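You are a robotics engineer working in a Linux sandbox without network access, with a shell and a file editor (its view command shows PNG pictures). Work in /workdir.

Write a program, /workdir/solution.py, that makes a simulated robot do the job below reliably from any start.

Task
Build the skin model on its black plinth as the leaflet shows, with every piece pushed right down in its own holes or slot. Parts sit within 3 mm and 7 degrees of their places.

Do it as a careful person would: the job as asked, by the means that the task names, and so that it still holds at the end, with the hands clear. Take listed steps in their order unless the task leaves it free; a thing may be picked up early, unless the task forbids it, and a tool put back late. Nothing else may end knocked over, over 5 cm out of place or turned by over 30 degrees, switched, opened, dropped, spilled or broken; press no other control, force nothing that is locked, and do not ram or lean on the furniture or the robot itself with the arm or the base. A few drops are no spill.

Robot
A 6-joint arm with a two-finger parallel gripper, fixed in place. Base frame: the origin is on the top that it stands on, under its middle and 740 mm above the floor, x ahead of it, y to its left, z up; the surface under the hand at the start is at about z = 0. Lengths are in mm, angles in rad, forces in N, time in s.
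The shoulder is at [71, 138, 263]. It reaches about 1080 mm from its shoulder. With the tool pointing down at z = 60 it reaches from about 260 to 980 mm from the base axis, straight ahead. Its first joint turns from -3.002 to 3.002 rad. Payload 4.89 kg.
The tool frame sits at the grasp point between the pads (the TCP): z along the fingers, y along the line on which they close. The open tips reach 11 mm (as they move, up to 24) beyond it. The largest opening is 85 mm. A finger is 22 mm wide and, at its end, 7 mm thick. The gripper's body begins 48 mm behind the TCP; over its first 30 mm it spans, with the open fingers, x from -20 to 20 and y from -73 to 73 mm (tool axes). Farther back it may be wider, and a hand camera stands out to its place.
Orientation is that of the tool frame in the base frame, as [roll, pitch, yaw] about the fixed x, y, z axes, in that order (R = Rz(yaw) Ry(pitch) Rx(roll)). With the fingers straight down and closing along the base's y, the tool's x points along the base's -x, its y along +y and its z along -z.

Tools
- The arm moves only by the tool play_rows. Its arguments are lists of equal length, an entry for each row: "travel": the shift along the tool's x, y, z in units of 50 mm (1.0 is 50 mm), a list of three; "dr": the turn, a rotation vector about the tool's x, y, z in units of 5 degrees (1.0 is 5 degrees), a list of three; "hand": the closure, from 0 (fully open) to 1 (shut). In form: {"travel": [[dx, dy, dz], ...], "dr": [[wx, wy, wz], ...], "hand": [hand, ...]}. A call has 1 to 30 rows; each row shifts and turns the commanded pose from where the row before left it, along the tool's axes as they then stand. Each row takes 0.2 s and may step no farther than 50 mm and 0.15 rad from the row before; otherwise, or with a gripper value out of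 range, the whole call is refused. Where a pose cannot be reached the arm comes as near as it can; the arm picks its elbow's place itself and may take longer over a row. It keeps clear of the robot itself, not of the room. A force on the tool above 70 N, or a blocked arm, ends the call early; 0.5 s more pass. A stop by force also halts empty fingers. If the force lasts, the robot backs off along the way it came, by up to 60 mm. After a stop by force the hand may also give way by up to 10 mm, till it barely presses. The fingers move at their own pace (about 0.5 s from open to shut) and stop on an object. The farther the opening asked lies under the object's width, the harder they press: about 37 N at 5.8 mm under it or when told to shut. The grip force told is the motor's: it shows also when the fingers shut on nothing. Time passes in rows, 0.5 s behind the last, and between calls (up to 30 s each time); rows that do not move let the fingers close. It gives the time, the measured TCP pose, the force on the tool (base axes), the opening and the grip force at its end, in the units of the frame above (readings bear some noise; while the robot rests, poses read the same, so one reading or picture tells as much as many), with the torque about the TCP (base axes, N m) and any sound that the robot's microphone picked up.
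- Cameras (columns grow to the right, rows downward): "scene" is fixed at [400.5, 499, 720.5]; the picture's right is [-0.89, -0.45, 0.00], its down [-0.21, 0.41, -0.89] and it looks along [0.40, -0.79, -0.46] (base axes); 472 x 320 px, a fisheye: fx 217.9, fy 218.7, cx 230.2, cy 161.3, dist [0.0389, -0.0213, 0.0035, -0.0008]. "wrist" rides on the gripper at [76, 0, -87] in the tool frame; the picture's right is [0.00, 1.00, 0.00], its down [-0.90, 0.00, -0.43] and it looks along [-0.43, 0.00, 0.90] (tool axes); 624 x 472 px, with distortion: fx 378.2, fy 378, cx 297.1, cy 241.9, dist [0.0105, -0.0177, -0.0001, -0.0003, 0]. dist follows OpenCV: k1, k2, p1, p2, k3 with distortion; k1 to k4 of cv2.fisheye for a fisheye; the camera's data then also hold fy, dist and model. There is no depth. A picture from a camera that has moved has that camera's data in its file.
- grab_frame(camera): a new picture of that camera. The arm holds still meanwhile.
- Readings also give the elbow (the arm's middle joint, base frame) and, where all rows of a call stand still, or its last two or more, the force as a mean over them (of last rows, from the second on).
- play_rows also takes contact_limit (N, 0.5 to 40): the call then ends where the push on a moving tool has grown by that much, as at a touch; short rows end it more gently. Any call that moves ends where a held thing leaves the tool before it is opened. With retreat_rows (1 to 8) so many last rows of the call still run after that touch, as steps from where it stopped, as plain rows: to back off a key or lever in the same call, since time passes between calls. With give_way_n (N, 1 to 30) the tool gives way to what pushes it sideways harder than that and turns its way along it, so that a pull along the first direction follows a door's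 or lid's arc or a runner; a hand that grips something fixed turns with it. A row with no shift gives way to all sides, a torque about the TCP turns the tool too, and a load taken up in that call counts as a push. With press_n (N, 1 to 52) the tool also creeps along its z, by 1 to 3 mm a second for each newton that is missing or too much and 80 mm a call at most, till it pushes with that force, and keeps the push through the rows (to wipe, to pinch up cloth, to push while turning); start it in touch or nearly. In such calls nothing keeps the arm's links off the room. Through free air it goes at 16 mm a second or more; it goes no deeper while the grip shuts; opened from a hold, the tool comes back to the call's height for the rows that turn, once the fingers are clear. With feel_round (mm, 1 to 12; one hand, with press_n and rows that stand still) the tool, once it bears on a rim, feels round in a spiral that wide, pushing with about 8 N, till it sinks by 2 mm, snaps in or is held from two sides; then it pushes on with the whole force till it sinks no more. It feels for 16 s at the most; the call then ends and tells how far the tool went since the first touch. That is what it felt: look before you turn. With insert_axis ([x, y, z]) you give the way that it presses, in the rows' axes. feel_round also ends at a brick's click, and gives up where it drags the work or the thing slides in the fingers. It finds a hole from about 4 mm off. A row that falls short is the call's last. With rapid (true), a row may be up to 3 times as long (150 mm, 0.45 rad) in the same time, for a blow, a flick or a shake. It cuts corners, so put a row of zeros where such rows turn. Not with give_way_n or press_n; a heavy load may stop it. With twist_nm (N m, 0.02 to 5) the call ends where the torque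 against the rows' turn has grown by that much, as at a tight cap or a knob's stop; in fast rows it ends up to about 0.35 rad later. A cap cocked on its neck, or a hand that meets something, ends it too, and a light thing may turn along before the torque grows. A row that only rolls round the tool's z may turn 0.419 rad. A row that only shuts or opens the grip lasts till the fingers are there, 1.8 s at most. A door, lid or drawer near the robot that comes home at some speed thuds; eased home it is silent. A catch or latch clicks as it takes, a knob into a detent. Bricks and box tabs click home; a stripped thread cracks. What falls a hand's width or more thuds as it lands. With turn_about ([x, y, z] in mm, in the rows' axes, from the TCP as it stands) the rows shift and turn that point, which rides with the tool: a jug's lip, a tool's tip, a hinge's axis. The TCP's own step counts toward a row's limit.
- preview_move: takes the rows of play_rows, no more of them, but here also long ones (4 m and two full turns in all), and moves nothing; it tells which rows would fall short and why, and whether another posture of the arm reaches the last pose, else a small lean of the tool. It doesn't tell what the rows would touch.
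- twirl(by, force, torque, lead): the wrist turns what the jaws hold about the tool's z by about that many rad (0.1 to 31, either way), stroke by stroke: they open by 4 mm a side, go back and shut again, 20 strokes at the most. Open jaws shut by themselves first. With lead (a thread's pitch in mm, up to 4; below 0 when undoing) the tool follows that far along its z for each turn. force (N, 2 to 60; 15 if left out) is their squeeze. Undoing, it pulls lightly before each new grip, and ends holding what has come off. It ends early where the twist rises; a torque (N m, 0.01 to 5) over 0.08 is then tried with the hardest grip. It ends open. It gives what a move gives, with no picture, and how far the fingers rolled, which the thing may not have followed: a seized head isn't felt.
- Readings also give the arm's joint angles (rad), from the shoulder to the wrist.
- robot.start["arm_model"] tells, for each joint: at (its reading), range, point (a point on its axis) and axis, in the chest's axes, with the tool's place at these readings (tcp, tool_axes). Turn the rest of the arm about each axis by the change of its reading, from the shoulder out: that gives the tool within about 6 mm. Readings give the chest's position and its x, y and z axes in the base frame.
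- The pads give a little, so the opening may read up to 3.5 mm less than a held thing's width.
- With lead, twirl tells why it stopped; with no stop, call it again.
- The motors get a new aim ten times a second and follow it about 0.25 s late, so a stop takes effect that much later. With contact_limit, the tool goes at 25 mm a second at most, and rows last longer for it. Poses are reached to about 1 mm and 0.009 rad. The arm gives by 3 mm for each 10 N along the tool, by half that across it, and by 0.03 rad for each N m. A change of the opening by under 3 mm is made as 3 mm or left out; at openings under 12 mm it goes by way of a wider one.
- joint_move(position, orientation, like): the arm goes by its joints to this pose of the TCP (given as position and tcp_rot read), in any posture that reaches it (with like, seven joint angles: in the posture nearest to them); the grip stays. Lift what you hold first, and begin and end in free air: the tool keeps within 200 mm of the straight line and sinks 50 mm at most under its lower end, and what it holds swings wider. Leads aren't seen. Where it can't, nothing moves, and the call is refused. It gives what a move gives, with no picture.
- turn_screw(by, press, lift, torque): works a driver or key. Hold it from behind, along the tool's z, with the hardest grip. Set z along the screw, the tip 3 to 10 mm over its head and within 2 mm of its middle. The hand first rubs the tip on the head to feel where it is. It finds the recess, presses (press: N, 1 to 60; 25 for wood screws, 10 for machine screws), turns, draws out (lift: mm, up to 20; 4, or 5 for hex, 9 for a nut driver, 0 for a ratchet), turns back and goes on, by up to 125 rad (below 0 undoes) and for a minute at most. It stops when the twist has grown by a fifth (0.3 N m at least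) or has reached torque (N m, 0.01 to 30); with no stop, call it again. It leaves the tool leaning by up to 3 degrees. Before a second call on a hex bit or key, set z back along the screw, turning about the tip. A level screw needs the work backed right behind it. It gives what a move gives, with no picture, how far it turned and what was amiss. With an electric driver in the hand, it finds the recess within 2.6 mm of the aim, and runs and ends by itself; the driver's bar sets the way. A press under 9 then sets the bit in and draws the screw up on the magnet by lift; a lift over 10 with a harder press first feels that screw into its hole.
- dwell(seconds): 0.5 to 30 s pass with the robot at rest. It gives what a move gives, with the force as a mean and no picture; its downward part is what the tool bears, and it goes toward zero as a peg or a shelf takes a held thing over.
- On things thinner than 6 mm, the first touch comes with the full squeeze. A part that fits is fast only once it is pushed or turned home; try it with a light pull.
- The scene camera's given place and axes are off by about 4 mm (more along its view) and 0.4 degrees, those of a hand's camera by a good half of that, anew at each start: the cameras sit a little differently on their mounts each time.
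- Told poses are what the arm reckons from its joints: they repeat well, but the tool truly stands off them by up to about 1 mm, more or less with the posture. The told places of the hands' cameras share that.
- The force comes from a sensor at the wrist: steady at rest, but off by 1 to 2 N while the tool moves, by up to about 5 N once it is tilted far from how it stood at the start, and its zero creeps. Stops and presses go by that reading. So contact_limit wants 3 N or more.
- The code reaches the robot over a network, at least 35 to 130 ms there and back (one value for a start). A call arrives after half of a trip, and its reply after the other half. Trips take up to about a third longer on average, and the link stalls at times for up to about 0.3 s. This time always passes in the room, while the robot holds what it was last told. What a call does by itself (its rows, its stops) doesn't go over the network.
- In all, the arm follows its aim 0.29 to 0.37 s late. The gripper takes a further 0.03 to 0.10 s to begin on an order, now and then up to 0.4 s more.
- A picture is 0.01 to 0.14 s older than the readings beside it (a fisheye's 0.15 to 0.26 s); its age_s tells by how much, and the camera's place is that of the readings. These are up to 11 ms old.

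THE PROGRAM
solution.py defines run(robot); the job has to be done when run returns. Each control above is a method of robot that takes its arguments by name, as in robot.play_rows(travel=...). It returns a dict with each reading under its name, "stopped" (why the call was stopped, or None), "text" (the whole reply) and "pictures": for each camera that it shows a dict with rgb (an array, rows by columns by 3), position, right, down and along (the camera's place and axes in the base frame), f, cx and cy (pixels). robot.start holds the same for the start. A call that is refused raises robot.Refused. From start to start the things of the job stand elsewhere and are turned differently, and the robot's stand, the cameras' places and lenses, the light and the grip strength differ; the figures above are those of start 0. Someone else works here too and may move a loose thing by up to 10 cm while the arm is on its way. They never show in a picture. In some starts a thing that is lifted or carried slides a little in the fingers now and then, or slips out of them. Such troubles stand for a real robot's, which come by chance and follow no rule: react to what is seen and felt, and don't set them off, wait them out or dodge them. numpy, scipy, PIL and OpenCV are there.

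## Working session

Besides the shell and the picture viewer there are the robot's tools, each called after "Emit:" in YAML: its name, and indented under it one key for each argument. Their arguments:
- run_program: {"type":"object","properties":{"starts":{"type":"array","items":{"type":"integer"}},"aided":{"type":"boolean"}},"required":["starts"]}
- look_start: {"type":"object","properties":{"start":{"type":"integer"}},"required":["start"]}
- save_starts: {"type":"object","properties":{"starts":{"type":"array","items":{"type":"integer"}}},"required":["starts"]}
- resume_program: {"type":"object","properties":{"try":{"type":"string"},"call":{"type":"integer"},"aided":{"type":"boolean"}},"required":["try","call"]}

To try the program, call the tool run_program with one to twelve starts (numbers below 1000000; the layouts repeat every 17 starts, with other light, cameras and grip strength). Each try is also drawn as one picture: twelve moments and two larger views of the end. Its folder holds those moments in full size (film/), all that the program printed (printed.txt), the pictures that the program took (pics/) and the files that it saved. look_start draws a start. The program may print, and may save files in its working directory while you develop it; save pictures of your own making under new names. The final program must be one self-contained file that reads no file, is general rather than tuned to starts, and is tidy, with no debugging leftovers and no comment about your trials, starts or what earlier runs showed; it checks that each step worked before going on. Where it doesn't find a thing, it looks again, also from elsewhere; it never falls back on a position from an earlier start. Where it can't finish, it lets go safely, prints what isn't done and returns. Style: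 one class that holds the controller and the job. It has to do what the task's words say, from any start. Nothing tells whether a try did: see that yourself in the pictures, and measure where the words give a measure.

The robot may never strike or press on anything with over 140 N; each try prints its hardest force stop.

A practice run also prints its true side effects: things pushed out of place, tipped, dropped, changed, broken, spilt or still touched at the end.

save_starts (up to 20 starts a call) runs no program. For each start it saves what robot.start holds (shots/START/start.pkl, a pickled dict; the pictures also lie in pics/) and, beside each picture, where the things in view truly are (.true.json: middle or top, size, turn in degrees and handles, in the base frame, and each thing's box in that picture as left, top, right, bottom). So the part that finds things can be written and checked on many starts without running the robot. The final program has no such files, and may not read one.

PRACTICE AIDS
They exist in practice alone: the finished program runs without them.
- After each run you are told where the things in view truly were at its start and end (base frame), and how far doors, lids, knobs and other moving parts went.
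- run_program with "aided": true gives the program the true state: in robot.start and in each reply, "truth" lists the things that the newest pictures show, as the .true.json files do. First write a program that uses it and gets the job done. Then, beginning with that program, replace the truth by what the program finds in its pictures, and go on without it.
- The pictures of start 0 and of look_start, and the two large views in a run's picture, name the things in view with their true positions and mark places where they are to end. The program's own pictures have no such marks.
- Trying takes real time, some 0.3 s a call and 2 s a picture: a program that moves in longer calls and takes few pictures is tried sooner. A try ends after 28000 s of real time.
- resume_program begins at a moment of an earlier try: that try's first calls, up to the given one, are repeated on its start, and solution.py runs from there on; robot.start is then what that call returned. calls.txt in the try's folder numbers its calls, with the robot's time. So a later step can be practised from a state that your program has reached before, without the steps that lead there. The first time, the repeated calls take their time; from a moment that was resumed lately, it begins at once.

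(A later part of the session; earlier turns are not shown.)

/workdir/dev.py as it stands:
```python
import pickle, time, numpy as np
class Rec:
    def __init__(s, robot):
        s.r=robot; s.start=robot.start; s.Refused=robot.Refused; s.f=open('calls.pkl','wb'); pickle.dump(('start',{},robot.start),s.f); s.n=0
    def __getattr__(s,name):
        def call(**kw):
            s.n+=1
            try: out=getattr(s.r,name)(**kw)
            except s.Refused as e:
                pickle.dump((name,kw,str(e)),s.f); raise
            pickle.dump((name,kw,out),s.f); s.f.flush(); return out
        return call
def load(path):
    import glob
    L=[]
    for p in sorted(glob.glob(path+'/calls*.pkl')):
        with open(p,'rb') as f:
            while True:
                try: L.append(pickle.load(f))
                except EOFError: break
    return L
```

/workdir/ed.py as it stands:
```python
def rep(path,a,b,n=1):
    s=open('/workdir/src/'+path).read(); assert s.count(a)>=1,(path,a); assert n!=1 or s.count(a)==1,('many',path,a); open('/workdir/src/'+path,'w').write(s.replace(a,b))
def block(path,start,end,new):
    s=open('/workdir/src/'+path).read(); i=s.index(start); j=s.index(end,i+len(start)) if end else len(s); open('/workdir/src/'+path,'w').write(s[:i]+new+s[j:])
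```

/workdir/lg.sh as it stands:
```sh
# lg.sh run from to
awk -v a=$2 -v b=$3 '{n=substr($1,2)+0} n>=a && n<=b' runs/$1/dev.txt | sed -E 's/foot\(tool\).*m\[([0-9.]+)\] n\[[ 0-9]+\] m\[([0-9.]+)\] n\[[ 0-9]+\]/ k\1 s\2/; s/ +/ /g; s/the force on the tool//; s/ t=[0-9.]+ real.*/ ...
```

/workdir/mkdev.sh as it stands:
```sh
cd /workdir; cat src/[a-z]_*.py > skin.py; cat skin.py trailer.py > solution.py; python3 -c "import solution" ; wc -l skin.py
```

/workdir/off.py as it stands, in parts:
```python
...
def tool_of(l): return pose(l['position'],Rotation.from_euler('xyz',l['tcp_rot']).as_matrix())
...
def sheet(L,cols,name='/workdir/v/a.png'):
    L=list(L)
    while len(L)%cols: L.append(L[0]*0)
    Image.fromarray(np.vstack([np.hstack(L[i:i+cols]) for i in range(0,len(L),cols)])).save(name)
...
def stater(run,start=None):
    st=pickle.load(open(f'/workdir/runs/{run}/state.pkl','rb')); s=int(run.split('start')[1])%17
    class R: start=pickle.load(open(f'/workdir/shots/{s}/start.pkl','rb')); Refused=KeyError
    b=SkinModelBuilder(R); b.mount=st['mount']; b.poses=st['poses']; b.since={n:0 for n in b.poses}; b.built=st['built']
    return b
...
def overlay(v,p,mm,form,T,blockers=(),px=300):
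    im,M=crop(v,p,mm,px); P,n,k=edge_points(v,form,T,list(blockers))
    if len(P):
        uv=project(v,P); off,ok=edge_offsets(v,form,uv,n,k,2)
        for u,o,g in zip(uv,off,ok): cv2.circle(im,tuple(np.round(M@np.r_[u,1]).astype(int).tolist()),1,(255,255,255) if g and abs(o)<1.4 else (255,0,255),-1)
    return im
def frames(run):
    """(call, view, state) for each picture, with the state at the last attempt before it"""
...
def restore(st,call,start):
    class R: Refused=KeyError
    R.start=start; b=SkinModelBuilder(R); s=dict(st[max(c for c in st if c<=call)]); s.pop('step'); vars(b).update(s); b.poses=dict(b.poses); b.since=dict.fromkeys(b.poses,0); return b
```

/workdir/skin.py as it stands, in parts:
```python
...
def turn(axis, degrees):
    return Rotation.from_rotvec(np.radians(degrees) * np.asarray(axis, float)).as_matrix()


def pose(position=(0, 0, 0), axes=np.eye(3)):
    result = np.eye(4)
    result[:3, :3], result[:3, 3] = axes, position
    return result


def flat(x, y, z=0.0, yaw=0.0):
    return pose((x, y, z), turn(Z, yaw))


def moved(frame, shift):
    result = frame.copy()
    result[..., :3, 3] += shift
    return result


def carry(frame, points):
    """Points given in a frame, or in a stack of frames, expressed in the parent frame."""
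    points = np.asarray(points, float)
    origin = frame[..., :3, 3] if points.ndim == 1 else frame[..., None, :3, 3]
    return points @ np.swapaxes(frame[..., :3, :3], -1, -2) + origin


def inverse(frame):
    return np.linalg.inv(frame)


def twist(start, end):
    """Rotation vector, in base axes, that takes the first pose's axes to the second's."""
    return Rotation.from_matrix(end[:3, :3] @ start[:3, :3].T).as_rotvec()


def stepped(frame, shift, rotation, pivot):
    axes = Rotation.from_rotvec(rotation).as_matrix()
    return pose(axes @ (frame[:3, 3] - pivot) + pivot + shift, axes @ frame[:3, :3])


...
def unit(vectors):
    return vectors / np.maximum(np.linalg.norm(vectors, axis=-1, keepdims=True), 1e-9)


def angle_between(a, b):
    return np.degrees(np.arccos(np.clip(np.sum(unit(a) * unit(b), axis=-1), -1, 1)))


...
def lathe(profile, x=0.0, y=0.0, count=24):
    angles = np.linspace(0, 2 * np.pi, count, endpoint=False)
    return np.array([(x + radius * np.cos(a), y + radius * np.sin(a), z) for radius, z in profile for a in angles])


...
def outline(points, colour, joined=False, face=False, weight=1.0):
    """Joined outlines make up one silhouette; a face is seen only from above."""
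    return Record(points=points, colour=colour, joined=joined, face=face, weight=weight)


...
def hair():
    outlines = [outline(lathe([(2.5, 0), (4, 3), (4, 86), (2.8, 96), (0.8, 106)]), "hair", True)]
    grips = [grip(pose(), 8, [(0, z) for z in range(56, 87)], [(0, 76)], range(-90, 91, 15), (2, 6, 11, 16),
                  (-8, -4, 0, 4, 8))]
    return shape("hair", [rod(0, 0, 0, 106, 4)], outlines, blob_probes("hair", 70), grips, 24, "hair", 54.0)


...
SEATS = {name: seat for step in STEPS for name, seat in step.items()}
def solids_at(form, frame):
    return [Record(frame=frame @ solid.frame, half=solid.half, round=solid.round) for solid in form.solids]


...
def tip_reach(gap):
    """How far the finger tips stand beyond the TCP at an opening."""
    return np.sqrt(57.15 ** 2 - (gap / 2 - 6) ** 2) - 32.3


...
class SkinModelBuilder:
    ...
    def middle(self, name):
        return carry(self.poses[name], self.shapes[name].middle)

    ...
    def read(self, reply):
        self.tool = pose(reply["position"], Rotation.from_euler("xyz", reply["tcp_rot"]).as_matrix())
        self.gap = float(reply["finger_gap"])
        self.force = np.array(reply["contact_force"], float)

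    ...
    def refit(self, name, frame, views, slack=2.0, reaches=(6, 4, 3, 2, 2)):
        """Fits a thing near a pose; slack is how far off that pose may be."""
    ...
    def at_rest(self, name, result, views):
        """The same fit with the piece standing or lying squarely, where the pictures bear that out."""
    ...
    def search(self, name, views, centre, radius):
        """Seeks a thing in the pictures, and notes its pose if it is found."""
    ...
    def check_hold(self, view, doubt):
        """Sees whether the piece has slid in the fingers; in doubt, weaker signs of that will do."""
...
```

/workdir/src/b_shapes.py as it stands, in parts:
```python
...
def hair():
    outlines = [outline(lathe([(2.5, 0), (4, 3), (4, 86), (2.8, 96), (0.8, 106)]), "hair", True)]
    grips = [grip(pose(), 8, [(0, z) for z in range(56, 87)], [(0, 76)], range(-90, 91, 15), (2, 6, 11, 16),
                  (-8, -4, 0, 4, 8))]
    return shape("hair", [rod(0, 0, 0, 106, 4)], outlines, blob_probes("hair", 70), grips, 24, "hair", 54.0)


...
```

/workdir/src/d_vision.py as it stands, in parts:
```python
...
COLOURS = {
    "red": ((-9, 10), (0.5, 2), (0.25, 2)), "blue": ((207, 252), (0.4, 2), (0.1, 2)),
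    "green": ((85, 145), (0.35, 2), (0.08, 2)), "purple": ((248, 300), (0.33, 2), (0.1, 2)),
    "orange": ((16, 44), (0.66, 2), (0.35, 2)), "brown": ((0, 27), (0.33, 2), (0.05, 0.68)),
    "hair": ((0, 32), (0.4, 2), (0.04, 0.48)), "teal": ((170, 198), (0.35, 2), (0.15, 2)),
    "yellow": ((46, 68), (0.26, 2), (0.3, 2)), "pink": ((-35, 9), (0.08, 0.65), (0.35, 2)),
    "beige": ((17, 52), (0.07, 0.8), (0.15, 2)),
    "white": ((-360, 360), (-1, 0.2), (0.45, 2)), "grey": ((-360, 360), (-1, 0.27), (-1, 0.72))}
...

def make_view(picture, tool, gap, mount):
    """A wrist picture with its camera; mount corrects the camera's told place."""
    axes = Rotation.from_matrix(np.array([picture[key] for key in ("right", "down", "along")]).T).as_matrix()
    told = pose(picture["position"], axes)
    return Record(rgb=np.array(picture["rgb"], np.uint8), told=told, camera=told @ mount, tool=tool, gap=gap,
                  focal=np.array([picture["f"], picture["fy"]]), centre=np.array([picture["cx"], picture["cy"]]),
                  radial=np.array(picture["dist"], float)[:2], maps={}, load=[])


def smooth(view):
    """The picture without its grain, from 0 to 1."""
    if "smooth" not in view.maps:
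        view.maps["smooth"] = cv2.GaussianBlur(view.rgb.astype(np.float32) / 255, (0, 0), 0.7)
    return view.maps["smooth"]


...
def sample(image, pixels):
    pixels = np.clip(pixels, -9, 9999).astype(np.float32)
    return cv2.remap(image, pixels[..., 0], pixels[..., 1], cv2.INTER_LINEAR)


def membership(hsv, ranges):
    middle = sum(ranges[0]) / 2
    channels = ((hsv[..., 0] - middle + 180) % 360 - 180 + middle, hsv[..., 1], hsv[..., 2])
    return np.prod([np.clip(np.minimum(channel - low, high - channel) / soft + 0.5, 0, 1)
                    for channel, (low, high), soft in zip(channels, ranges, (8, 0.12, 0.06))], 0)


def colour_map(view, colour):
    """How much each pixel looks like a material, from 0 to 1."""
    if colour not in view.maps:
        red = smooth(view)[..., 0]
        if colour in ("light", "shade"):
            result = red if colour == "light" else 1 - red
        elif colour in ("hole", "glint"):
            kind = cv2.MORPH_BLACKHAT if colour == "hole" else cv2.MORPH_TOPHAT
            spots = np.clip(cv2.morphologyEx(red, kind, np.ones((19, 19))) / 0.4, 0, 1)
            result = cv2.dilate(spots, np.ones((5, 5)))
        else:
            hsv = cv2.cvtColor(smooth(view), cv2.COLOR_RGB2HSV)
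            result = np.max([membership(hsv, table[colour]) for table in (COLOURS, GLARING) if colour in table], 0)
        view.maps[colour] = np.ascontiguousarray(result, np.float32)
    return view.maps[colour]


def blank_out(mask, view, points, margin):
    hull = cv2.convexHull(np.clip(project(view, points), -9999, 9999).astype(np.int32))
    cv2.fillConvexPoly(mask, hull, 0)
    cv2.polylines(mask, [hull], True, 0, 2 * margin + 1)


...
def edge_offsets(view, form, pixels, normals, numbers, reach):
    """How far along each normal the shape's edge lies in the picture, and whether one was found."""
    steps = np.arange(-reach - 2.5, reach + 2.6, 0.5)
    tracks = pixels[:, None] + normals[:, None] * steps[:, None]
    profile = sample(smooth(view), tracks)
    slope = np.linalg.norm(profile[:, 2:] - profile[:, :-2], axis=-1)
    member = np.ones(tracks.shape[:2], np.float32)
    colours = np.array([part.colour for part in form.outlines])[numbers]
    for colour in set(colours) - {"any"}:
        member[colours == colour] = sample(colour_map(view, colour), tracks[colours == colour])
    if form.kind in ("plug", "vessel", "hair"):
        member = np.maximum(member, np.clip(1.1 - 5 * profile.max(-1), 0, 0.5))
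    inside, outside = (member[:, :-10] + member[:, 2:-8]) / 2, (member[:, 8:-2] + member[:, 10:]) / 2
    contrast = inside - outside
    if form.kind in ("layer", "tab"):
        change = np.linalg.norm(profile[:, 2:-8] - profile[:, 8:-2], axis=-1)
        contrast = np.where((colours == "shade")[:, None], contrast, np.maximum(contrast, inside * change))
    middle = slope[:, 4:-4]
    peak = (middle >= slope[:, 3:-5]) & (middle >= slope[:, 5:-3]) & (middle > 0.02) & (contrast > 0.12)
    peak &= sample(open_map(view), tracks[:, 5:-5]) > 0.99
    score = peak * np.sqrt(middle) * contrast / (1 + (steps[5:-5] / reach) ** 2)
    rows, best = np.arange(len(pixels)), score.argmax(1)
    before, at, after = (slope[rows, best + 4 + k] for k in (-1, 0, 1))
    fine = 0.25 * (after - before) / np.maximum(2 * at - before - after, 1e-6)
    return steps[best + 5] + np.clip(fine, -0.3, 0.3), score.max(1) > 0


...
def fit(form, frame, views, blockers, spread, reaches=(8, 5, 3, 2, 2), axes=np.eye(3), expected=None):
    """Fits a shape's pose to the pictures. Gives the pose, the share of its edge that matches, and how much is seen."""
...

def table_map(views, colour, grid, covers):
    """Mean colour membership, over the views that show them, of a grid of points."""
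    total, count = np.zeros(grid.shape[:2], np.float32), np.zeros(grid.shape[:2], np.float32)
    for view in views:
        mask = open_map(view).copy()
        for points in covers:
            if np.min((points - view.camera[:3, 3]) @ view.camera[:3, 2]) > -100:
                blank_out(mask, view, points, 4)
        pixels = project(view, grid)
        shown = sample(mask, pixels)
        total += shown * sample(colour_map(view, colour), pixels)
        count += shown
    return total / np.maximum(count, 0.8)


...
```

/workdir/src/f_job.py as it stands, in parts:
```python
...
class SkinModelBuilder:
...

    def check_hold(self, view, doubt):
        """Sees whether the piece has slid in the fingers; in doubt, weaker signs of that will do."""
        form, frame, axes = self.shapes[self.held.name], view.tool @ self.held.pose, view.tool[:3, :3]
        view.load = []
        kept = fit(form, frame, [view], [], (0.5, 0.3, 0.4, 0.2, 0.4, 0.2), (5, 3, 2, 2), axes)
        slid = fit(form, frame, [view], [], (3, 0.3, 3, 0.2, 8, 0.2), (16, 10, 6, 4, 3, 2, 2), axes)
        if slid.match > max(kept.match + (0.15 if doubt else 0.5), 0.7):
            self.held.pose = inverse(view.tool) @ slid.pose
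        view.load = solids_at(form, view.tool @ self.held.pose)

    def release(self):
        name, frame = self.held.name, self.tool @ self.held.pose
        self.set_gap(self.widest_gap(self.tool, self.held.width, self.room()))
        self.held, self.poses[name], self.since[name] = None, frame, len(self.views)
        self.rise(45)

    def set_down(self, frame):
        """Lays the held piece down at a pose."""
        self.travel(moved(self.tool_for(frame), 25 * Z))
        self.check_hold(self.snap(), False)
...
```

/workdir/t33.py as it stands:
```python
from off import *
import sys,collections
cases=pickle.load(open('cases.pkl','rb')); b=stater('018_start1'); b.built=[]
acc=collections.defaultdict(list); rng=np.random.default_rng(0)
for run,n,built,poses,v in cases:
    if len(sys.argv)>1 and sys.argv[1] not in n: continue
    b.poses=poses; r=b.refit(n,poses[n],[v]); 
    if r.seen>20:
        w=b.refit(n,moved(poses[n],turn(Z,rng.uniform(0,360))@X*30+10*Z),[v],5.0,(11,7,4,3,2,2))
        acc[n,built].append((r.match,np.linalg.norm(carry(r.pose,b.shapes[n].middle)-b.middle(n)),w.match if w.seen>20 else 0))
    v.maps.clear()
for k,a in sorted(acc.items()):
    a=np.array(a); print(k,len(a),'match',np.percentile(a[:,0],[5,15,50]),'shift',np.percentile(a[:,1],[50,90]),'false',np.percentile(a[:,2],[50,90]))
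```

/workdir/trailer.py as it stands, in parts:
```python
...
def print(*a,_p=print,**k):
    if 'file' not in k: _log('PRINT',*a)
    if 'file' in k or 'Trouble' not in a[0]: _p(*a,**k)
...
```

View /workdir/v/a.png

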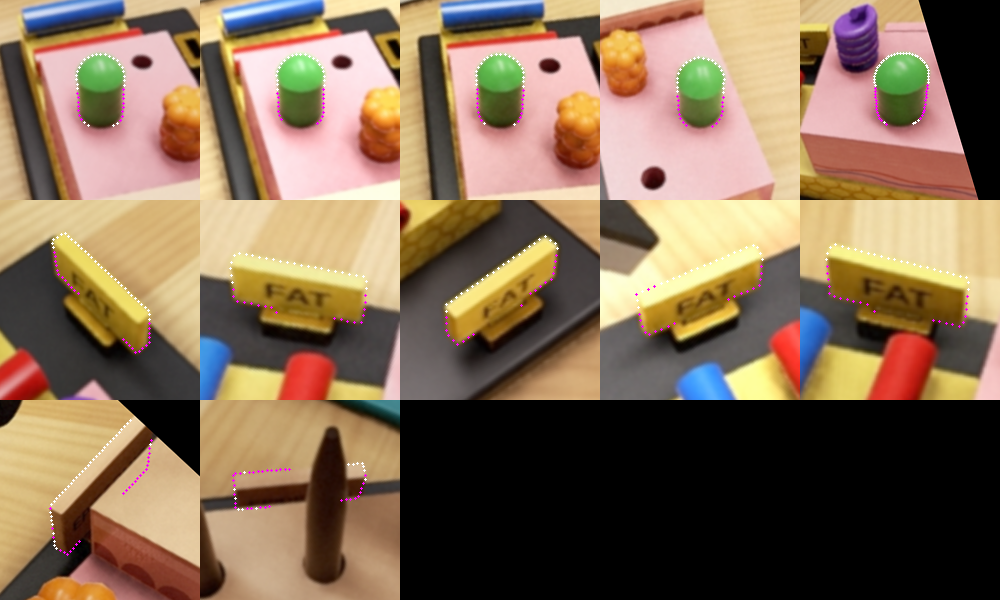

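```bash
cd /workdir; python3 - <<'E'
from ed import *
f='d_vision.py'
block(f,'    "beige": ((17, 52)','\n\n\ndef make_view','''    "beige": ((17, 75), (-1, 0.65), (0.62, 2)),
    "white": ((-360, 360), (-1, 0.2), (0.45, 2)), "grey": ((-360, 360), (-1, 0.27), (-1, 0.72))}
GLARING = {"pink": ((-75, 12), (0, 0.2), (0.88, 2))}
SHADED = {"beige": ((17, 52), (0.07, 0.8), (0.15, 2)), "yellow": ((36, 50), (0.58, 2), (0.15, 0.85)),
          "green": ((60, 90), (0.45, 2), (0.08, 0.7)), "pink": ((0, 16), (0.4, 0.75), (0.15, 0.8))}''')
block(f,'def colour_map','\n\ndef blank_out','''def colour_map(view, colour, sides=False):
    """How much each pixel looks like a material's lit top or, with sides, like any part of it, from 0 to 1."""
    if (colour, sides) not in view.maps:
        red = smooth(view)[..., 0]
        if colour in ("light", "shade"):
            result = red if colour == "light" else 1 - red
        elif colour in ("hole", "glint"):
            kind = cv2.MORPH_BLACKHAT if colour == "hole" else cv2.MORPH_TOPHAT
            spots = np.clip(cv2.morphologyEx(red, kind, np.ones((19, 19))) / 0.4, 0, 1)
            result = cv2.dilate(spots, np.ones((5, 5)))
        else:
            hsv = cv2.cvtColor(smooth(view), cv2.COLOR_RGB2HSV)
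            tables = [table for table in (COLOURS, GLARING, SHADED if sides else {}) if colour in table]
            result = np.max([membership(hsv, table[colour]) for table in tables], 0)
            if colour == "beige" and not sides:
                result *= np.clip((0.6 - hsv[..., 1]) / 0.4, 0, 1)
        view.maps[colour, sides] = np.ascontiguousarray(result, np.float32)
    return view.maps[colour, sides]
''')
rep(f,'sample(colour_map(view, colour), tracks[colours == colour])','sample(colour_map(view, colour, True), tracks[colours == colour])')
E
sh mkdev.sh; python3 t33.py tab;python3 t33.py nerve; cat t11.py
```

```text
1524 skin.py
('dermis tab', False) 138 match [0.66 0.78 0.93] shift [1.22 2.23] false [0.06 0.25]
('dermis tab', True) 80 match [0.74 0.81 0.96] shift [0.75 1.43] false [0.16 0.37]
('epidermis tab', False) 167 match [0.73 0.85 0.97] shift [1.27 2.42] false [0.08 0.41]
('epidermis tab', True) 63 match [0.72 0.78 0.94] shift [0.78 1.92] false [0.27 0.43]
('fat tab', False) 206 match [0.84 0.92 0.98] shift [0.79 1.66] false [0.06 0.31]
('fat tab', True) 54 match [0.77 0.83 0.93] shift [0.87 1.66] false [0.2  0.45]
('nerve ending', False) 60 match [0.87 0.93 0.98] shift [1.86 2.62] false [0.   0.14]
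('nerve ending', True) 168 match [0.62 0.72 0.82] shift [1.28 2.34] false [0.   0.22]
from off import *
import sys,os
for run in sys.argv[1:]:
    run=os.path.basename(run); b,L=builder(run); T=latest_truth(L); out=[]; t0=time.time()
    for k,v in enumerate(b.views): v.number=k
    for n in list(b.poses):
        if n not in FIXTURES: del b.poses[n]
    for n in LAYERS: b.search(n,b.views[4:10],b.middle('layer tray'),220)
    for n in SMALL[::-1]: b.search(n,b.views[-4:],b.middle('parts tray'),300)
    for n in SEATS:
        if n not in b.poses: out.append(n+' MISSING'); continue
        m=b.middle(n); t=T.get(n) if 'hair' not in n else min(T['hairs'],key=lambda t:np.linalg.norm(t['centre']-m))
        e=m-t['centre']; tl=angle_between(b.poses[n][:3,2],Z); dy=(heading(b.poses[n])-t['yaw']+180)%360-180
        if np.linalg.norm(e)>2.5 or abs(tl-t['tilt'])>5 or (n in LAYERS and abs(dy)>2): out.append(f"{n} {np.round(e,1)} tilt {tl:.0f}/{t['tilt']} dyaw {dy:.0f}")
    print(run,round(time.time()-t0),'; '.join(out),flush=True)
```

```bash
cd /workdir; for r in runs/018_*; do sh lg.sh ${r#runs/} 0 9999 400 | grep check_hold | python3 -c "
import sys,re
for l in sys.stdin:
    m=re.search(r'\[(\d+)\] check_hold (.*?) ERR (\[.*?\]) tilt (\S+) -> .* v(\d+) gap.* k(\S+) s(\S+) slid (.*)',l)
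    if not m: continue
    e=[float(x) for x in m[3][1:-1].split()]
    if float(m[6])<.6 or max(map(abs,e))>2.6: print('$r'[14:],m[1],m[2],m[3],m[4],'v'+m[5],m[6],m[7],m[8])
"; done
```

```text
1 299 nerve ending [ 0. 0.3 -0.9] 0/0 v79 0.51 0.77 [-2.2 -0.1 0. ] -4.8 
1 458 dermis tab [ 0.1 0.7 -1.2] 0/1 v115 0.45 0.48 [-4.7 0.1 -2.4] -10.0 
1 483 fat tab [-0.6 -0. -0.8] 0/1 v121 0. 0. [-0. 0. -0.] 0.0 
11 128 artery [ 0.3 -0.1 -1.3] 0/0 v38 0.44 0.44 [-1.2 -0. 1.1] -0.2 
11 226 oil gland [-0. -0.7 0.1] 0/0 v60 0.4 0.54 [-0.5 0.3 0.8] -9.3 
11 251 nerve ending [-0. -0.2 -1. ] 0/0 v66 0.53 0.87 [-2.5 0. -0.2] -5.2 
11 403 dermis tab [-0.1 1.7 -0.5] 0/7 v102 0.57 0.95 [ 4.8 0.2 -0.4] 5.7 
11 431 fat tab [-0.1 -0.4 -0.4] 0/1 v108 0.42 0.51 [ 1.7 -0.1 3.9] 12.8 
12 257 oil gland [0.3 0.5 0.4] 0/0 v68 0.5 0.55 [-4. -1.3 -1. ] -9.0 
12 414 epidermis tab [-0.2 0.7 0.7] 0/0 v104 0.31 0.29 [-0.1 0. -0.2] 0.2 
12 439 dermis tab [-0.1 0.6 -0.1] 0/1 v110 0.55 0.54 [-0.2 0.1 0.1] 0.7 
12 462 fat tab [ 0.4 -0. 0. ] 0/1 v116 0. 0. [0. 0. 0.] -0.0 
13 161 epidermis layer [ 0.2 -0.2 0.8] 0/180 v50 0.56 0.63 [-0.7 -1.1 1.4] 0.2 
13 304 nerve ending [-0.6 0.1 -0.5] 0/0 v83 0.51 0.76 [-2.4 -0.3 0.3] -4.1 
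13 438 epidermis tab [ 0.1 -0.2 3.4] 0/1 v113 0.5 0.95 [ 1.2 -0.2 -0.2] -4.1 
13 488 dermis tab [0.1 0.2 1.3] 0/1 v123 0.41 0.7 [-6.3 0.1 -1.4] -14.5 
13 514 fat tab [-0.3 -0.6 1.1] 0/1 v129 0.05 0.08 [-0.3 -0. -0.5] 1.2 
14 220 oil gland [-0.6 0.3 0.7] 0/0 v60 0.54 0.49 [ 2.1 -0.1 -3.4] -2.7 
14 246 nerve ending [-0.1 -0.5 0.1] 0/1 v66 0.3 0.51 [ 3.9 -0.1 0.3] 5.1 
14 374 epidermis tab [0.5 0.5 4.5] 0/1 v96 0.2 0.91 [ 2.9 -0.2 1.1] -5.0 
15 142 artery [-0.2 -7. -0.7] 0/39 v42 0.03 0.84 [ 0.7 -0.1 2.3] -1.8 
15 167 artery [-0.3 -5.5 -4.2] 0/82 v46 0.8 0.78 [-2.4 0. 2.5] -0.5 
16 75 dermis layer [1.1 0.2 4.4] 0/6 v26 0.17 0.69 [-0.8 -0.7 3.8] -4.7 
16 132 artery [ 2.1 -0.2 0.2] 0/7 v38 0.4 0.41 [-1.4 0. 2.6] 1.6 
16 216 oil gland [ 0. 0.4 -0.4] 0/0 v56 0.53 0.72 [-4.8 0. 6.3] -10.3 
16 420 fat tab [ 0.3 -0.1 -0.6] 0/0 v104 0.41 0.42 [-0.8 -0. 0.6] -0.0 
4 76 dermis layer [-0. -0. 2.7] 0/3 v26 0.61 0.67 [-1.1 -0.2 2.5] -1.7 
4 443 dermis tab [ 0. -0.2 -0.6] 0/1 v115 0.39 0.39 [-0.1 -0. -0.3] 0.6 
4 471 fat tab [-0.3 -0.3 -0.6] 0/0 v121 0.01 0.01 [-0.1 0. -0.2] 0.5 
6 230 mole [-2.3 -0.4 -0.3] 0/18 v60 0.48 0.83 [-5.4 -0.3 3. ] -9.8 
6 239 mole [-1.6 -0.7 -0.1] 0/13 v61 0.59 1. [-4.5 -0.2 1.2] -10.7 
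6 286 oil gland [-0.9 0.3 0.2] 0/1 v71 0.58 0.61 [-0. 0.1 -1.5] -6.6 
6 312 nerve ending [-0.1 -0.1 -2.8] 0/0 v77 0.69 0.75 [-1.9 -0.5 -1.2] -3.8 
6 441 epidermis tab [-0.2 1.2 -0.3] 0/8 v107 0.53 0.89 [-3.7 -0. -1.1] -8.8 
6 466 dermis tab [-0.4 0.3 0.2] 0/1 v113 0.3 0.29 [ 0.2 -0. 0.4] -0.8 
6 492 fat tab [-0.3 -0.4 0.4] 0/1 v119 0. 0. [0. 0. 0.] 0.0 
8 164 vein [-0.5 -0.2 2.5] 0/2 v45 0.4 0.91 [-2.2 -0. 0.2] -11.5 
8 171 vein [-1.8 1.1 3.1] 0/4 v46 0.46 0.48 [-3. 0. 2.7] -1.8 
8 187 vein [-1.8 1.5 6.9] 0/4 v54 0.22 0.48 [-2.7 0. 7. ] 0.1 
```

```bash
cd /workdir; cat > t35.py <<'E'
# cases for check_hold: (run, call, name, held pose, view, truth)
from off import *
import glob,re
cases=[]
for run in sorted(glob.glob('runs/018_*')):
    run=run[5:]; V,st,s0=frames(run); L=dev.load('runs/'+run); b=restore(st,0,s0); txt=open(f'runs/{run}/dev.txt').read(); held=None
    for m in re.finditer(r'\[(\d+)\] (grasp|check_hold) (.*?) (gap|ERR)',txt):
        c,n=int(m[1]),m[3]
        if n not in SEATS: continue
        if m[2]=='grasp':
            k=max(k for k in st if k<c); s=st[k]; b.poses=dict(s['poses']); b.built=s['built']; b.views=V; held=None
            vs=[v for v in V if k<v.call<c][-3:]; form=b.shapes[n]
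            line=[l for l in txt[:m.start()].split('\n') if f'confirm {n} True' in l][-1]; mid=np.array(re.search(r'\[([^\]]*)\] yaw',line)[1].split(),float)
            if n not in b.poses or np.linalg.norm(b.middle(n)-mid)>5: continue
            r=b.at_rest(n,b.refit(n,b.poses[n],vs),vs); src=moved(r.pose,mid-carry(r.pose,form.middle)); tool=tool_of(L[c][2])
            spins=np.array([flat(0,0,0,360*k/form.symmetry) for k in range(form.symmetry)]); G=(spins@b.grasps[n].tools[:,None]).reshape(-1,4,4); D=inverse(tool)@src@G
            pick=G[(np.linalg.norm(D[:,:3,3],axis=1)+50*np.linalg.norm(D[:,:3,:3]-np.eye(3),axis=(1,2))).argmin()]
            miss=inverse(tool)@src@pick; miss=pose(miss[:3,3]*(1,0,1),turn(Y,np.degrees(twist(np.eye(4),miss)[1]))); held=miss@inverse(pick)
        elif held is not None:
            v=[v for v in V if v.call<=c][-1]; mid=carry(v.tool@held,b.shapes[n].middle)
            t=min(v.truth,key=lambda t:np.linalg.norm(t['centre']-mid)); v.maps.clear()
            if np.linalg.norm(t['centre']-mid)<12: cases.append((run[9:],c,n,held,v,t))
pickle.dump(cases,open('holds.pkl','wb')); print(len(cases))
E
python3 t35.py
cat > t36.py <<'E'
from off import *
import sys
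cases=pickle.load(open('holds.pkl','rb')); b=stater('018_start1'); E=[]
for run,c,n,held,v,t in cases:
    b.held=Record(name=n,pose=held.copy()); form=b.shapes[n]; b.check_hold(v,len(sys.argv)>1)
    e0,e1=[carry(v.tool@h,form.middle)-t['centre'] for h in (held,b.held.pose)]; t0,t1=[angle_between((v.tool@h)[:3,2],Z) for h in (held,b.held.pose)]
    if np.linalg.norm(e0-e1)>.01 or np.linalg.norm(e0)>2.4 or abs(t0-t['tilt'])>5: print(run,c,n,np.round(e0,1),'->',np.round(e1,1),f"tilt {t0:.0f}->{t1:.0f}/{t['tilt']}")
    v.maps.clear()
E
python3 t36.py
```

```text
146
11 403 dermis tab [-0.1  1.7 -0.5] -> [-0.1  1.7 -0.5] tilt 0->0/7
13 438 epidermis tab [ 0.1 -0.2  3.5] -> [ 0.1 -0.2  3.5] tilt 1->1/1
14 374 epidermis tab [0.5 0.5 4.5] -> [3.4 3.  2.3] tilt 0->5/1
15 142 artery [-0.2 -7.  -0.7] -> [-0.2 -5.8 -3.5] tilt 0->1/39
15 167 artery [-0.3 -5.5 -4.2] -> [-0.3 -5.5 -4.2] tilt 0->0/82
16 75 dermis layer [1.1 0.2 4.4] -> [1.1 0.2 4.4] tilt 0->0/6
16 132 artery [ 2.1 -0.2  0.2] -> [ 2.1 -0.2  0.2] tilt 0->0/7
16 162 vein [-0.2 -0.8  2.4] -> [-0.2 -0.8  2.4] tilt 0->0/0
4 76 dermis layer [-0.  -0.   2.7] -> [-0.  -0.   2.7] tilt 0->0/3
6 230 mole [-2.3 -0.4 -0.3] -> [-2.3 -0.4 -0.3] tilt 4->4/18
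6 239 mole [-1.6 -0.7 -0.1] -> [-1.6 -0.7 -0.1] tilt 4->4/13
6 312 nerve ending [-0.1 -0.1 -2.8] -> [-0.1 -0.1 -2.8] tilt 0->0/0
8 164 vein [-0.5 -0.2  2.5] -> [-0.5 -0.2  2.5] tilt 0->0/2
8 171 vein [-1.4  0.5  3.4] -> [-1.4  0.5  3.4] tilt 12->12/4
8 187 vein [-1.4  0.9  7.3] -> [-1.4  0.9  7.3] tilt 11->11/4
```

```bash
cd /workdir; python3 - <<'E'
from ed import *
f='f_job.py'
block(f,'    def check_hold','    def release','''    def check_hold(self, view, doubt):
        """Sees whether the piece has sunk or swivelled between the pads; in doubt, weaker signs of that will do."""
        form, frame, across = self.shapes[self.held.name], view.tool @ self.held.pose, view.tool[:3, 1]
        points = carry(self.held.pose, form.points)
        pinched = (np.abs(points[:, 0]) < 14) & (points[:, 2] < tip_reach(self.gap))
        gripped = Record(**vars(form) | {"middle": form.points[pinched].mean(0) if pinched.any() else form.middle})
        up = unit(Z - across * across[2])
        view.load, axes = [], np.c_[np.cross(across, up), across, up]
        kept = fit(gripped, frame, [view], [], (0.5, 0.3, 0.5, 0.2, 0.4, 0.2), (5, 3, 2, 2), axes)
        starts = [stepped(frame, -sink * up, np.radians(swivel) * across, carry(frame, gripped.middle))
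                  for sink, swivel in product((0, 5), (0, 40, -40, 80, -80) if form.kind == "vessel" else (0,))]
        slid = max((fit(gripped, start, [view], [], (0.6, 0.3, 5, 0.2, 5, 0.2), (16, 10, 6, 4, 3, 2, 2), axes)
                    for start in starts), key=evidence)
        if slid.match > max(kept.match + (0.12 if doubt else 0.25), 0.6):
            self.held.pose = inverse(view.tool) @ slid.pose
        view.load = solids_at(form, view.tool @ self.held.pose)
        return kept, slid

''')
rep('d_vision.py','def table_map(','''def evidence(result):
    """By how much a fit's matched edge outweighs its unmatched edge."""
    return result.seen * (result.match - 0.45)


def table_map(''')
E
sh mkdev.sh; sed -i 's/b.check_hold(v,len(sys.argv)>1)/k,s=b.check_hold(v,len(sys.argv)>1)/; s/{t\[.tilt.\]}")/{t["tilt"]} k{k.match:.2f} n{k.seen:.0f} s{s.match:.2f} n{s.seen:.0f}", np.round(carry(s.pose,form.middle)-t["centre"],1), round(angle_between(s.pose[:3,2],Z)))/; s/{t\["tilt"\]}/{tt}/; s/^    if np.linalg/    tt=t["tilt"]\n    if np.linalg/' t36.py; python3 t36.py 1
```

```text
1537 skin.py
1 142 artery [-0.1  0.7  0.4] -> [ 4.  -4.7 -0.8] tilt 1->38/0 k0.77 n84 s0.97 n66 [ 4.  -4.7 -0.8] 38
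1 348 first hair [ 0.7 -0.2 -0.8] -> [ 1.2 -1.8  0.1] tilt 0->2/0 k0.79 n38 s0.94 n36 [ 1.2 -1.8  0.1] 2
1 376 second hair [ 0.4 -0.  -0.9] -> [ 1.2 -1.  -0. ] tilt 0->2/1 k0.77 n37 s0.97 n35 [ 1.2 -1.  -0. ] 2
1 403 third hair [-0.1  0.6  0.9] -> [ 0.8 -0.7  1.1] tilt 1->3/0 k0.76 n36 s0.97 n34 [ 0.8 -0.7  1.1] 3
11 128 artery [ 0.3 -0.1 -1.3] -> [-7.5 -0.2 -5. ] tilt 0->39/0 k0.44 n75 s0.94 n66 [-7.5 -0.2 -5. ] 39
11 251 nerve ending [-0.1 -0.2 -1. ] -> [-1.2 -0.3 -1.5] tilt 0->4/0 k0.63 n28 s1.00 n25 [-1.2 -0.3 -1.5] 4
11 403 dermis tab [-0.1  1.7 -0.5] -> [-0.3 -0.6 -0.1] tilt 0->6/7 k0.76 n67 s0.97 n68 [-0.3 -0.6 -0.1] 6
12 177 artery [0.2 0.5 0.1] -> [-0.6 -5.8 -2.9] tilt 0->35/0 k0.68 n72 s1.00 n65 [-0.6 -5.8 -2.9] 35
12 257 oil gland [0.3 0.5 0.4] -> [ 0.2  3.4 -4.5] tilt 0->7/0 k0.50 n27 s0.66 n34 [ 0.2  3.4 -4.5] 7
12 336 first hair [ 0.1 -0.5  0.6] -> [0.7 1.5 2.1] tilt 0->2/0 k0.75 n35 s0.95 n33 [0.7 1.5 2.1] 2
12 363 second hair [0.4 0.8 2. ] -> [0.8 2.7 1.9] tilt 0->3/0 k0.73 n37 s0.96 n36 [0.8 2.7 1.9] 3
12 388 third hair [0.2 0.  1.8] -> [0.4 1.9 2.8] tilt 0->3/0 k0.76 n36 s0.99 n34 [0.4 1.9 2.8] 3
13 192 artery [-0.1 -0.6  0.4] -> [-4.6  5.9 -3.4] tilt 1->40/1 k0.77 n72 s1.00 n66 [-4.6  5.9 -3.4] 40
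13 276 oil gland [-0.7  0.6  1.6] -> [-0.7  0.8  0.9] tilt 0->1/0 k0.62 n27 s0.76 n28 [-0.7  0.8  0.9] 1
13 330 sweat gland [-0.7 -0.   1.6] -> [ 0.4 -1.1  0.4] tilt 0->5/1 k0.69 n27 s0.83 n24 [ 0.4 -1.1  0.4] 5
13 356 first hair [-0.9 -0.7  0.7] -> [-2.  -1.9  1.7] tilt 0->2/0 k0.79 n35 s0.93 n33 [-2.  -1.9  1.7] 2
13 385 second hair [-0.3 -0.1  2. ] -> [ 0.5 -1.8  0.6] tilt 0->3/1 k0.73 n37 s0.93 n36 [ 0.5 -1.8  0.6] 3
13 438 epidermis tab [ 0.1 -0.2  3.5] -> [-0.2 -0.1  1.2] tilt 1->2/1 k0.53 n77 s0.96 n77 [-0.2 -0.1  1.2] 2
14 168 vein [-0.1 -0.2  0.1] -> [ 4.4 -6.2 -3.6] tilt 0->38/0 k0.71 n74 s0.92 n66 [ 4.4 -6.2 -3.6] 38
14 296 first hair [-0.4  0.5  1.4] -> [ 0.6 -1.2  1.6] tilt 0->2/0 k0.77 n38 s0.99 n34 [ 0.6 -1.2  1.6] 2
14 321 second hair [-0.4 -0.1 -1.3] -> [ 0.7 -2.   1.8] tilt 0->3/1 k0.66 n36 s0.94 n33 [ 0.7 -2.   1.8] 3
14 347 third hair [-0.7  0.6  0.8] -> [ 0.5 -1.   1.3] tilt 0->3/0 k0.74 n36 s0.96 n34 [ 0.5 -1.   1.3] 3
14 374 epidermis tab [0.5 0.5 4.5] -> [ 0.2  0.7 -0.4] tilt 0->1/1 k0.22 n81 s0.92 n83 [ 0.2  0.7 -0.4] 1
15 142 artery [-0.2 -7.  -0.7] -> [-0.3  0.3  1.3] tilt 0->36/39 k0.03 n73 s0.94 n100 [-0.3  0.3  1.3] 36
15 167 artery [-0.3 -5.5 -4.2] -> [-0.3 -5.5 -4.2] tilt 0->0/82 k0.81 n73 s0.85 n67 [ -0.6 -11.9  -7.9] 31
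16 75 dermis layer [1.1 0.2 4.4] -> [ 0.4 -0.6  0.4] tilt 0->5/6 k0.17 n249 s0.69 n246 [ 0.4 -0.6  0.4] 5
16 132 artery [ 2.1 -0.2  0.2] -> [-5.4 -1.  -2.1] tilt 0->39/7 k0.40 n78 s0.99 n64 [-5.4 -1.  -2.1] 39
16 162 vein [-0.2 -0.8  2.4] -> [-0.2 -0.8  2.4] tilt 0->0/0 k0.96 n99 s0.96 n99 [-0.3 -0.8  0.1] 0
16 216 oil gland [ 0.   0.4 -0.4] -> [ 1.4 -2.9 -3.5] tilt 0->11/0 k0.53 n40 s0.71 n38 [ 1.4 -2.9 -3.5] 11
16 240 nerve ending [ 0.6 -0.3 -0.6] -> [-0.1 -0.7 -0.3] tilt 0->5/1 k0.83 n30 s0.97 n28 [-0.1 -0.7 -0.3] 5
4 76 dermis layer [-0.  -0.   2.7] -> [-0.  -0.   2.7] tilt 0->0/3 k0.65 n230 s0.67 n233 [-0.1 -0.2  0. ] 2
4 340 first hair [-0.6 -0.   0.9] -> [ 0.2 -2.1  1.1] tilt 0->3/1 k0.68 n36 s0.88 n35 [ 0.2 -2.1  1.1] 3
4 365 second hair [-0.5 -0.1  0.5] -> [ 0.7 -1.8  1.6] tilt 0->3/0 k0.67 n37 s0.83 n34 [ 0.7 -1.8  1.6] 3
4 390 third hair [-0.3 -0.6 -1.2] -> [ 0.9 -1.9  1.2] tilt 1->3/0 k0.59 n35 s0.90 n31 [ 0.9 -1.9  1.2] 3
4 443 dermis tab [ 0.  -0.2 -0.6] -> [3.5 1.7 0.9] tilt 0->15/1 k0.42 n76 s0.66 n70 [3.5 1.7 0.9] 15
6 230 mole [-2.3 -0.4 -0.3] -> [-0.7 -0.1 -0.2] tilt 4->18/18 k0.43 n31 s0.87 n31 [-0.7 -0.1 -0.2] 18
6 239 mole [-1.6 -0.7 -0.1] -> [-1.6 -0.7 -0.1] tilt 4->4/13 k0.52 n30 s0.63 n37 [-2.  -0.9 -1.1] 27
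6 312 nerve ending [-0.1 -0.1 -2.8] -> [-0.1 -0.1 -2.8] tilt 0->0/0 k0.87 n29 s0.94 n29 [ 0.4 -0.7 -2.4] 0
6 362 first hair [ 0.1 -0.8 -0.4] -> [ 1.6 -1.8  0.7] tilt 1->3/1 k0.63 n36 s0.78 n33 [ 1.6 -1.8  0.7] 3
6 389 second hair [-0.3 -0.1  0.2] -> [ 1.6 -0.7  1. ] tilt 0->2/0 k0.67 n35 s0.84 n33 [ 1.6 -0.7  1. ] 2
6 414 third hair [-0.   0.3  0.1] -> [ 2.  -0.   0.7] tilt 1->2/0 k0.77 n35 s0.96 n32 [ 2.  -0.   0.7] 2
8 164 vein [-0.5 -0.2  2.5] -> [ 4.  -6.2 -2.7] tilt 0->40/2 k0.39 n78 s1.00 n65 [ 4.  -6.2 -2.7] 40
8 171 vein [-1.4  0.5  3.4] -> [ 2.7 -4.9 -4.9] tilt 12->25/4 k0.32 n78 s0.97 n67 [ 2.7 -4.9 -4.9] 25
8 187 vein [-1.4  0.9  7.3] -> [ 2.1 -3.8 -4.4] tilt 11->24/4 k0.34 n79 s0.99 n68 [ 2.1 -3.8 -4.4] 24
8 333 first hair [-0.1  0.2  0.8] -> [-0.  -1.7  1.4] tilt 0->2/0 k0.68 n36 s0.90 n34 [-0.  -1.7  1.4] 2
8 383 third hair [ 0.2 -0.  -0.2] -> [ 1.6 -1.3  0.9] tilt 0->2/0 k0.77 n36 s0.97 n35 [ 1.6 -1.3  0.9] 2
```

```bash
cd /workdir; cat > t37.py <<'E'
from off import *
import sys
cases=pickle.load(open('holds.pkl','rb')); b=stater('018_start1'); ims=[]
want=[tuple(a.split(':')) for a in sys.argv[1:]]
for w in want:
    run,c,n,held,v,t=[x for x in cases if (x[0],str(x[1]))==w][0]
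    b.held=Record(name=n,pose=held.copy()); form=b.shapes[n]; k,s=b.check_hold(v,True); v.load=[]
    T=v.tool@held; ims.append(overlay(v,carry(T,form.middle),80 if 'hair' not in n else 110,form,k.pose,px=250))
sheet(ims,4)
E
rm -f v/a.png; python3 t37.py 11:128 12:177 16:132 8:164 15:167 12:257 16:216 4:443 4:390 6:362 11:251 13:330
```

```text
(no output)
```

View /workdir/v/a.png

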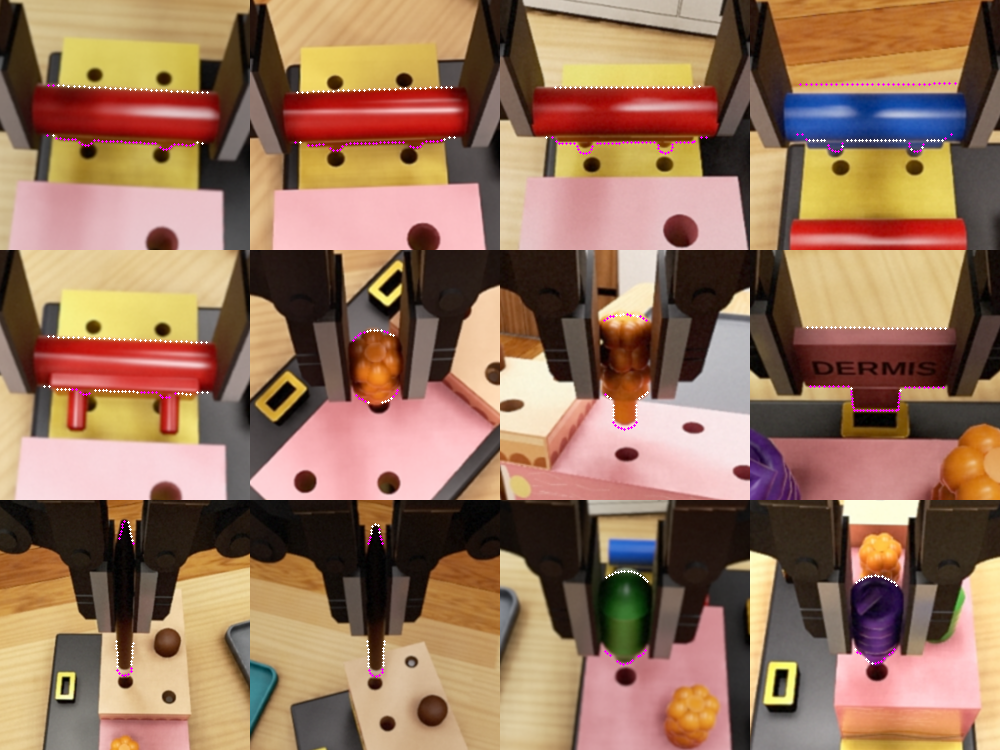

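```bash
cd /workdir; python3 - <<'E'
from ed import *
f='d_vision.py'
rep(f,'''          "green": ((60, 90), (0.45, 2), (0.08, 0.7)), "pink": ((0, 16), (0.4, 0.75), (0.15, 0.8))}''',
'''          "green": ((60, 90), (0.45, 2), (0.08, 0.7)), "pink": ((-25, 16), (0.35, 0.75), (0.12, 0.8)),
          "red": ((5, 32), (0.75, 2), (0.15, 0.75)), "blue": ((170, 260), (0.12, 2), (0.05, 0.5))}''')
E
sh mkdev.sh
cat > t38.py <<'E'
from off import *
import skin
cases=pickle.load(open('holds.pkl','rb')); b=stater('018_start1')
def ev(key,form):
    M=[]
    for run,c,n,held,v,t in cases:
        if key in n: M.append(fit(form or b.shapes[n],v.tool@held,[v],[],(.5,.3,.5,.2,.4,.2),(5,3,2,2),v.tool[:3,:3]).match)
    return np.percentile(M,[10,30,50,80])
for k in ('artery','vein','epidermis tab','dermis tab','fat tab','oil','nerve','sweat','mole','layer'): print(k,ev(k,None))
for prof in ([(2.5,0),(4,3)],[(2.5,0),(4,5)],[(1.5,0),(4,4)],[(2,0),(4,2)],[(2.5,1),(4,4)],[(2.5,2),(4,5)],[(2,0),(3.8,7)],[(1,0),(2.8,1.2),(3.8,4)]):
    f=hair(); f.outlines=[outline(lathe(prof+[(4,86),(2.8,96),(.8,106)]),'hair',True)]; print(prof,ev('hair',f))
E
python3 t38.py
cat > t39.py <<'E'
from off import *
cases=pickle.load(open('holds.pkl','rb')); ims=[]
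for run,c,n,held,v,t in [x for x in cases if 'hair' in x[2]][::4][:6]:
    T=v.tool@held; ims.append(overlay(v,carry(T,(0,0,5)),26,hair(),T,px=160))
sheet(ims,6)
E
rm -f v/a.png; python3 t39.py
```

```text
1538 skin.py
artery [0.53 0.83 0.91 0.96]
vein [0.32 0.88 0.92 0.95]
epidermis tab [0.49 0.89 0.93 0.96]
dermis tab [0.4  0.72 0.89 0.95]
fat tab [0.79 0.82 0.84 0.86]
oil [0.53 0.55 0.62 0.7 ]
nerve [0.76 0.83 0.87 0.89]
sweat [0.66 0.77 0.79 0.86]
mole [0.54 0.77 0.88 0.93]
layer [0.66 0.7  0.77 0.83]
[(2.5, 0), (4, 3)] [0.66 0.68 0.75 0.79]
[(2.5, 0), (4, 5)] [0.66 0.68 0.76 0.83]
[(1.5, 0), (4, 4)] [0.63 0.68 0.76 0.82]
[(2, 0), (4, 2)] [0.61 0.66 0.72 0.76]
[(2.5, 1), (4, 4)] [0.63 0.68 0.76 0.82]
[(2.5, 2), (4, 5)] [0.66 0.69 0.76 0.91]
[(2, 0), (3.8, 7)] [0.67 0.74 0.81 0.85]
[(1, 0), (2.8, 1.2), (3.8, 4)] [0.65 0.72 0.77 0.8 ]
```

View /workdir/v/a.png

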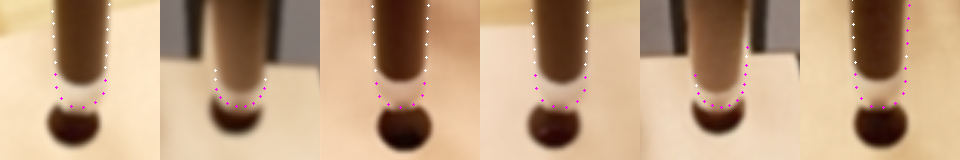

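```bash
cd /workdir; sed -i 's/^for k in .*//; s/^for prof in .*/for prof in ([(3.9,5)],[(3.9,6)],[(3.9,7)],[(3.9,8)],[(3.9,9)],[(3.9,10)],[(3.7,8)]):/' t38.py; python3 t38.py
```

```text
[(3.9, 5)] [0.66 0.71 0.77 0.88]
[(3.9, 6)] [0.65 0.74 0.79 0.91]
[(3.9, 7)] [0.7  0.77 0.84 0.92]
[(3.9, 8)] [0.73 0.83 0.89 0.93]
[(3.9, 9)] [0.74 0.86 0.91 0.94]
[(3.9, 10)] [0.76 0.88 0.92 0.95]
[(3.7, 8)] [0.76 0.83 0.88 0.92]
```

```bash
cd /workdir; sed -i 's/^for prof in .*/for prof in ([(3.9,10)],[(3.9,11)],[(3.9,12)],[(3.9,13)],[(3.9,14)]):/' t38.py; python3 t38.py; python3 - <<'E'
from ed import *
rep('b_shapes.py','lathe([(2.5, 0), (4, 3), (4, 86)','lathe([(3.9, 10), (4, 86)')
E
sh mkdev.sh;  python3 t36.py 1 | cut -c1-110
```

```text
[(3.9, 10)] [0.76 0.88 0.92 0.95]
[(3.9, 11)] [0.74 0.88 0.91 0.95]
[(3.9, 12)] [0.75 0.89 0.92 0.94]
[(3.9, 13)] [0.74 0.87 0.91 0.96]
[(3.9, 14)] [0.75 0.86 0.9  0.96]
1538 skin.py
11 251 nerve ending [-0.1 -0.2 -1. ] -> [-1.2 -0.3 -1.5] tilt 0->4/0 k0.63 n28 s1.00 n25 [-1.2 -0.3 -1.5] 4
11 403 dermis tab [-0.1  1.7 -0.5] -> [-0.3 -0.6 -0.1] tilt 0->6/7 k0.80 n67 s0.97 n68 [-0.3 -0.6 -0.1] 6
12 257 oil gland [0.3 0.5 0.4] -> [ 0.2  3.4 -4.5] tilt 0->7/0 k0.50 n27 s0.66 n34 [ 0.2  3.4 -4.5] 7
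13 276 oil gland [-0.7  0.6  1.6] -> [-0.7  0.8  0.9] tilt 0->1/0 k0.62 n27 s0.76 n28 [-0.7  0.8  0.9] 1
13 330 sweat gland [-0.7 -0.   1.6] -> [ 0.4 -1.1  0.4] tilt 0->5/1 k0.69 n27 s0.83 n24 [ 0.4 -1.1  0.4] 5
13 408 third hair [ 0.9 -1.4  1.3] -> [0.5 0.2 2.2] tilt 0->2/1 k0.78 n33 s0.99 n31 [0.5 0.2 2.2] 2
13 438 epidermis tab [ 0.1 -0.2  3.5] -> [-0.2 -0.1  1.2] tilt 1->2/1 k0.53 n77 s0.96 n77 [-0.2 -0.1  1.2] 2
14 374 epidermis tab [0.5 0.5 4.5] -> [ 0.2  0.7 -0.4] tilt 0->1/1 k0.22 n81 s0.92 n83 [ 0.2  0.7 -0.4] 1
15 142 artery [-0.2 -7.  -0.7] -> [-0.3  0.2  1.2] tilt 0->36/39 k0.03 n73 s0.95 n100 [-0.3  0.2  1.2] 36
15 167 artery [-0.3 -5.5 -4.2] -> [0.1 3.4 5. ] tilt 0->62/82 k0.53 n73 s0.76 n119 [0.1 3.4 5. ] 62
16 75 dermis layer [1.1 0.2 4.4] -> [ 0.4 -0.6  0.4] tilt 0->5/6 k0.17 n249 s0.69 n246 [ 0.4 -0.6  0.4] 5
16 132 artery [ 2.1 -0.2  0.2] -> [ 1.7 -0.4  0.3] tilt 0->6/7 k0.83 n79 s0.99 n75 [ 1.7 -0.4  0.3] 6
16 162 vein [-0.2 -0.8  2.4] -> [-0.2 -0.8  2.4] tilt 0->0/0 k0.96 n99 s0.97 n99 [-0.2 -0.8  0.1] 0
16 216 oil gland [ 0.   0.4 -0.4] -> [ 1.4 -2.9 -3.5] tilt 0->11/0 k0.53 n40 s0.71 n38 [ 1.4 -2.9 -3.5] 11
16 240 nerve ending [ 0.6 -0.3 -0.6] -> [-0.1 -0.7 -0.3] tilt 0->5/1 k0.83 n30 s0.97 n28 [-0.1 -0.7 -0.3] 5
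4 76 dermis layer [-0.  -0.   2.7] -> [-0.  -0.   2.7] tilt 0->0/3 k0.65 n230 s0.67 n233 [-0.1 -0.2  0. ] 2
4 443 dermis tab [ 0.  -0.2 -0.6] -> [3.5 1.7 0.9] tilt 0->15/1 k0.42 n76 s0.66 n70 [3.5 1.7 0.9] 15
6 230 mole [-2.3 -0.4 -0.3] -> [-0.7 -0.1 -0.2] tilt 4->18/18 k0.43 n31 s0.87 n31 [-0.7 -0.1 -0.2] 18
6 239 mole [-1.6 -0.7 -0.1] -> [-1.6 -0.7 -0.1] tilt 4->4/13 k0.52 n30 s0.63 n37 [-2.  -0.9 -1.1] 27
6 312 nerve ending [-0.1 -0.1 -2.8] -> [-0.1 -0.1 -2.8] tilt 0->0/0 k0.87 n29 s0.94 n29 [ 0.4 -0.7 -2.4] 0
8 164 vein [-0.5 -0.2  2.5] -> [-0.8  0.3 -0.2] tilt 0->2/2 k0.12 n79 s0.84 n79 [-0.8  0.3 -0.2] 2
8 171 vein [-1.4  0.5  3.4] -> [ 2.6 -4.8 -4.6] tilt 12->24/4 k0.31 n79 s0.98 n67 [ 2.6 -4.8 -4.6] 24
8 187 vein [-1.4  0.9  7.3] -> [ 2.1 -3.8 -4.4] tilt 11->24/4 k0.33 n79 s0.99 n68 [ 2.1 -3.8 -4.4] 24
```

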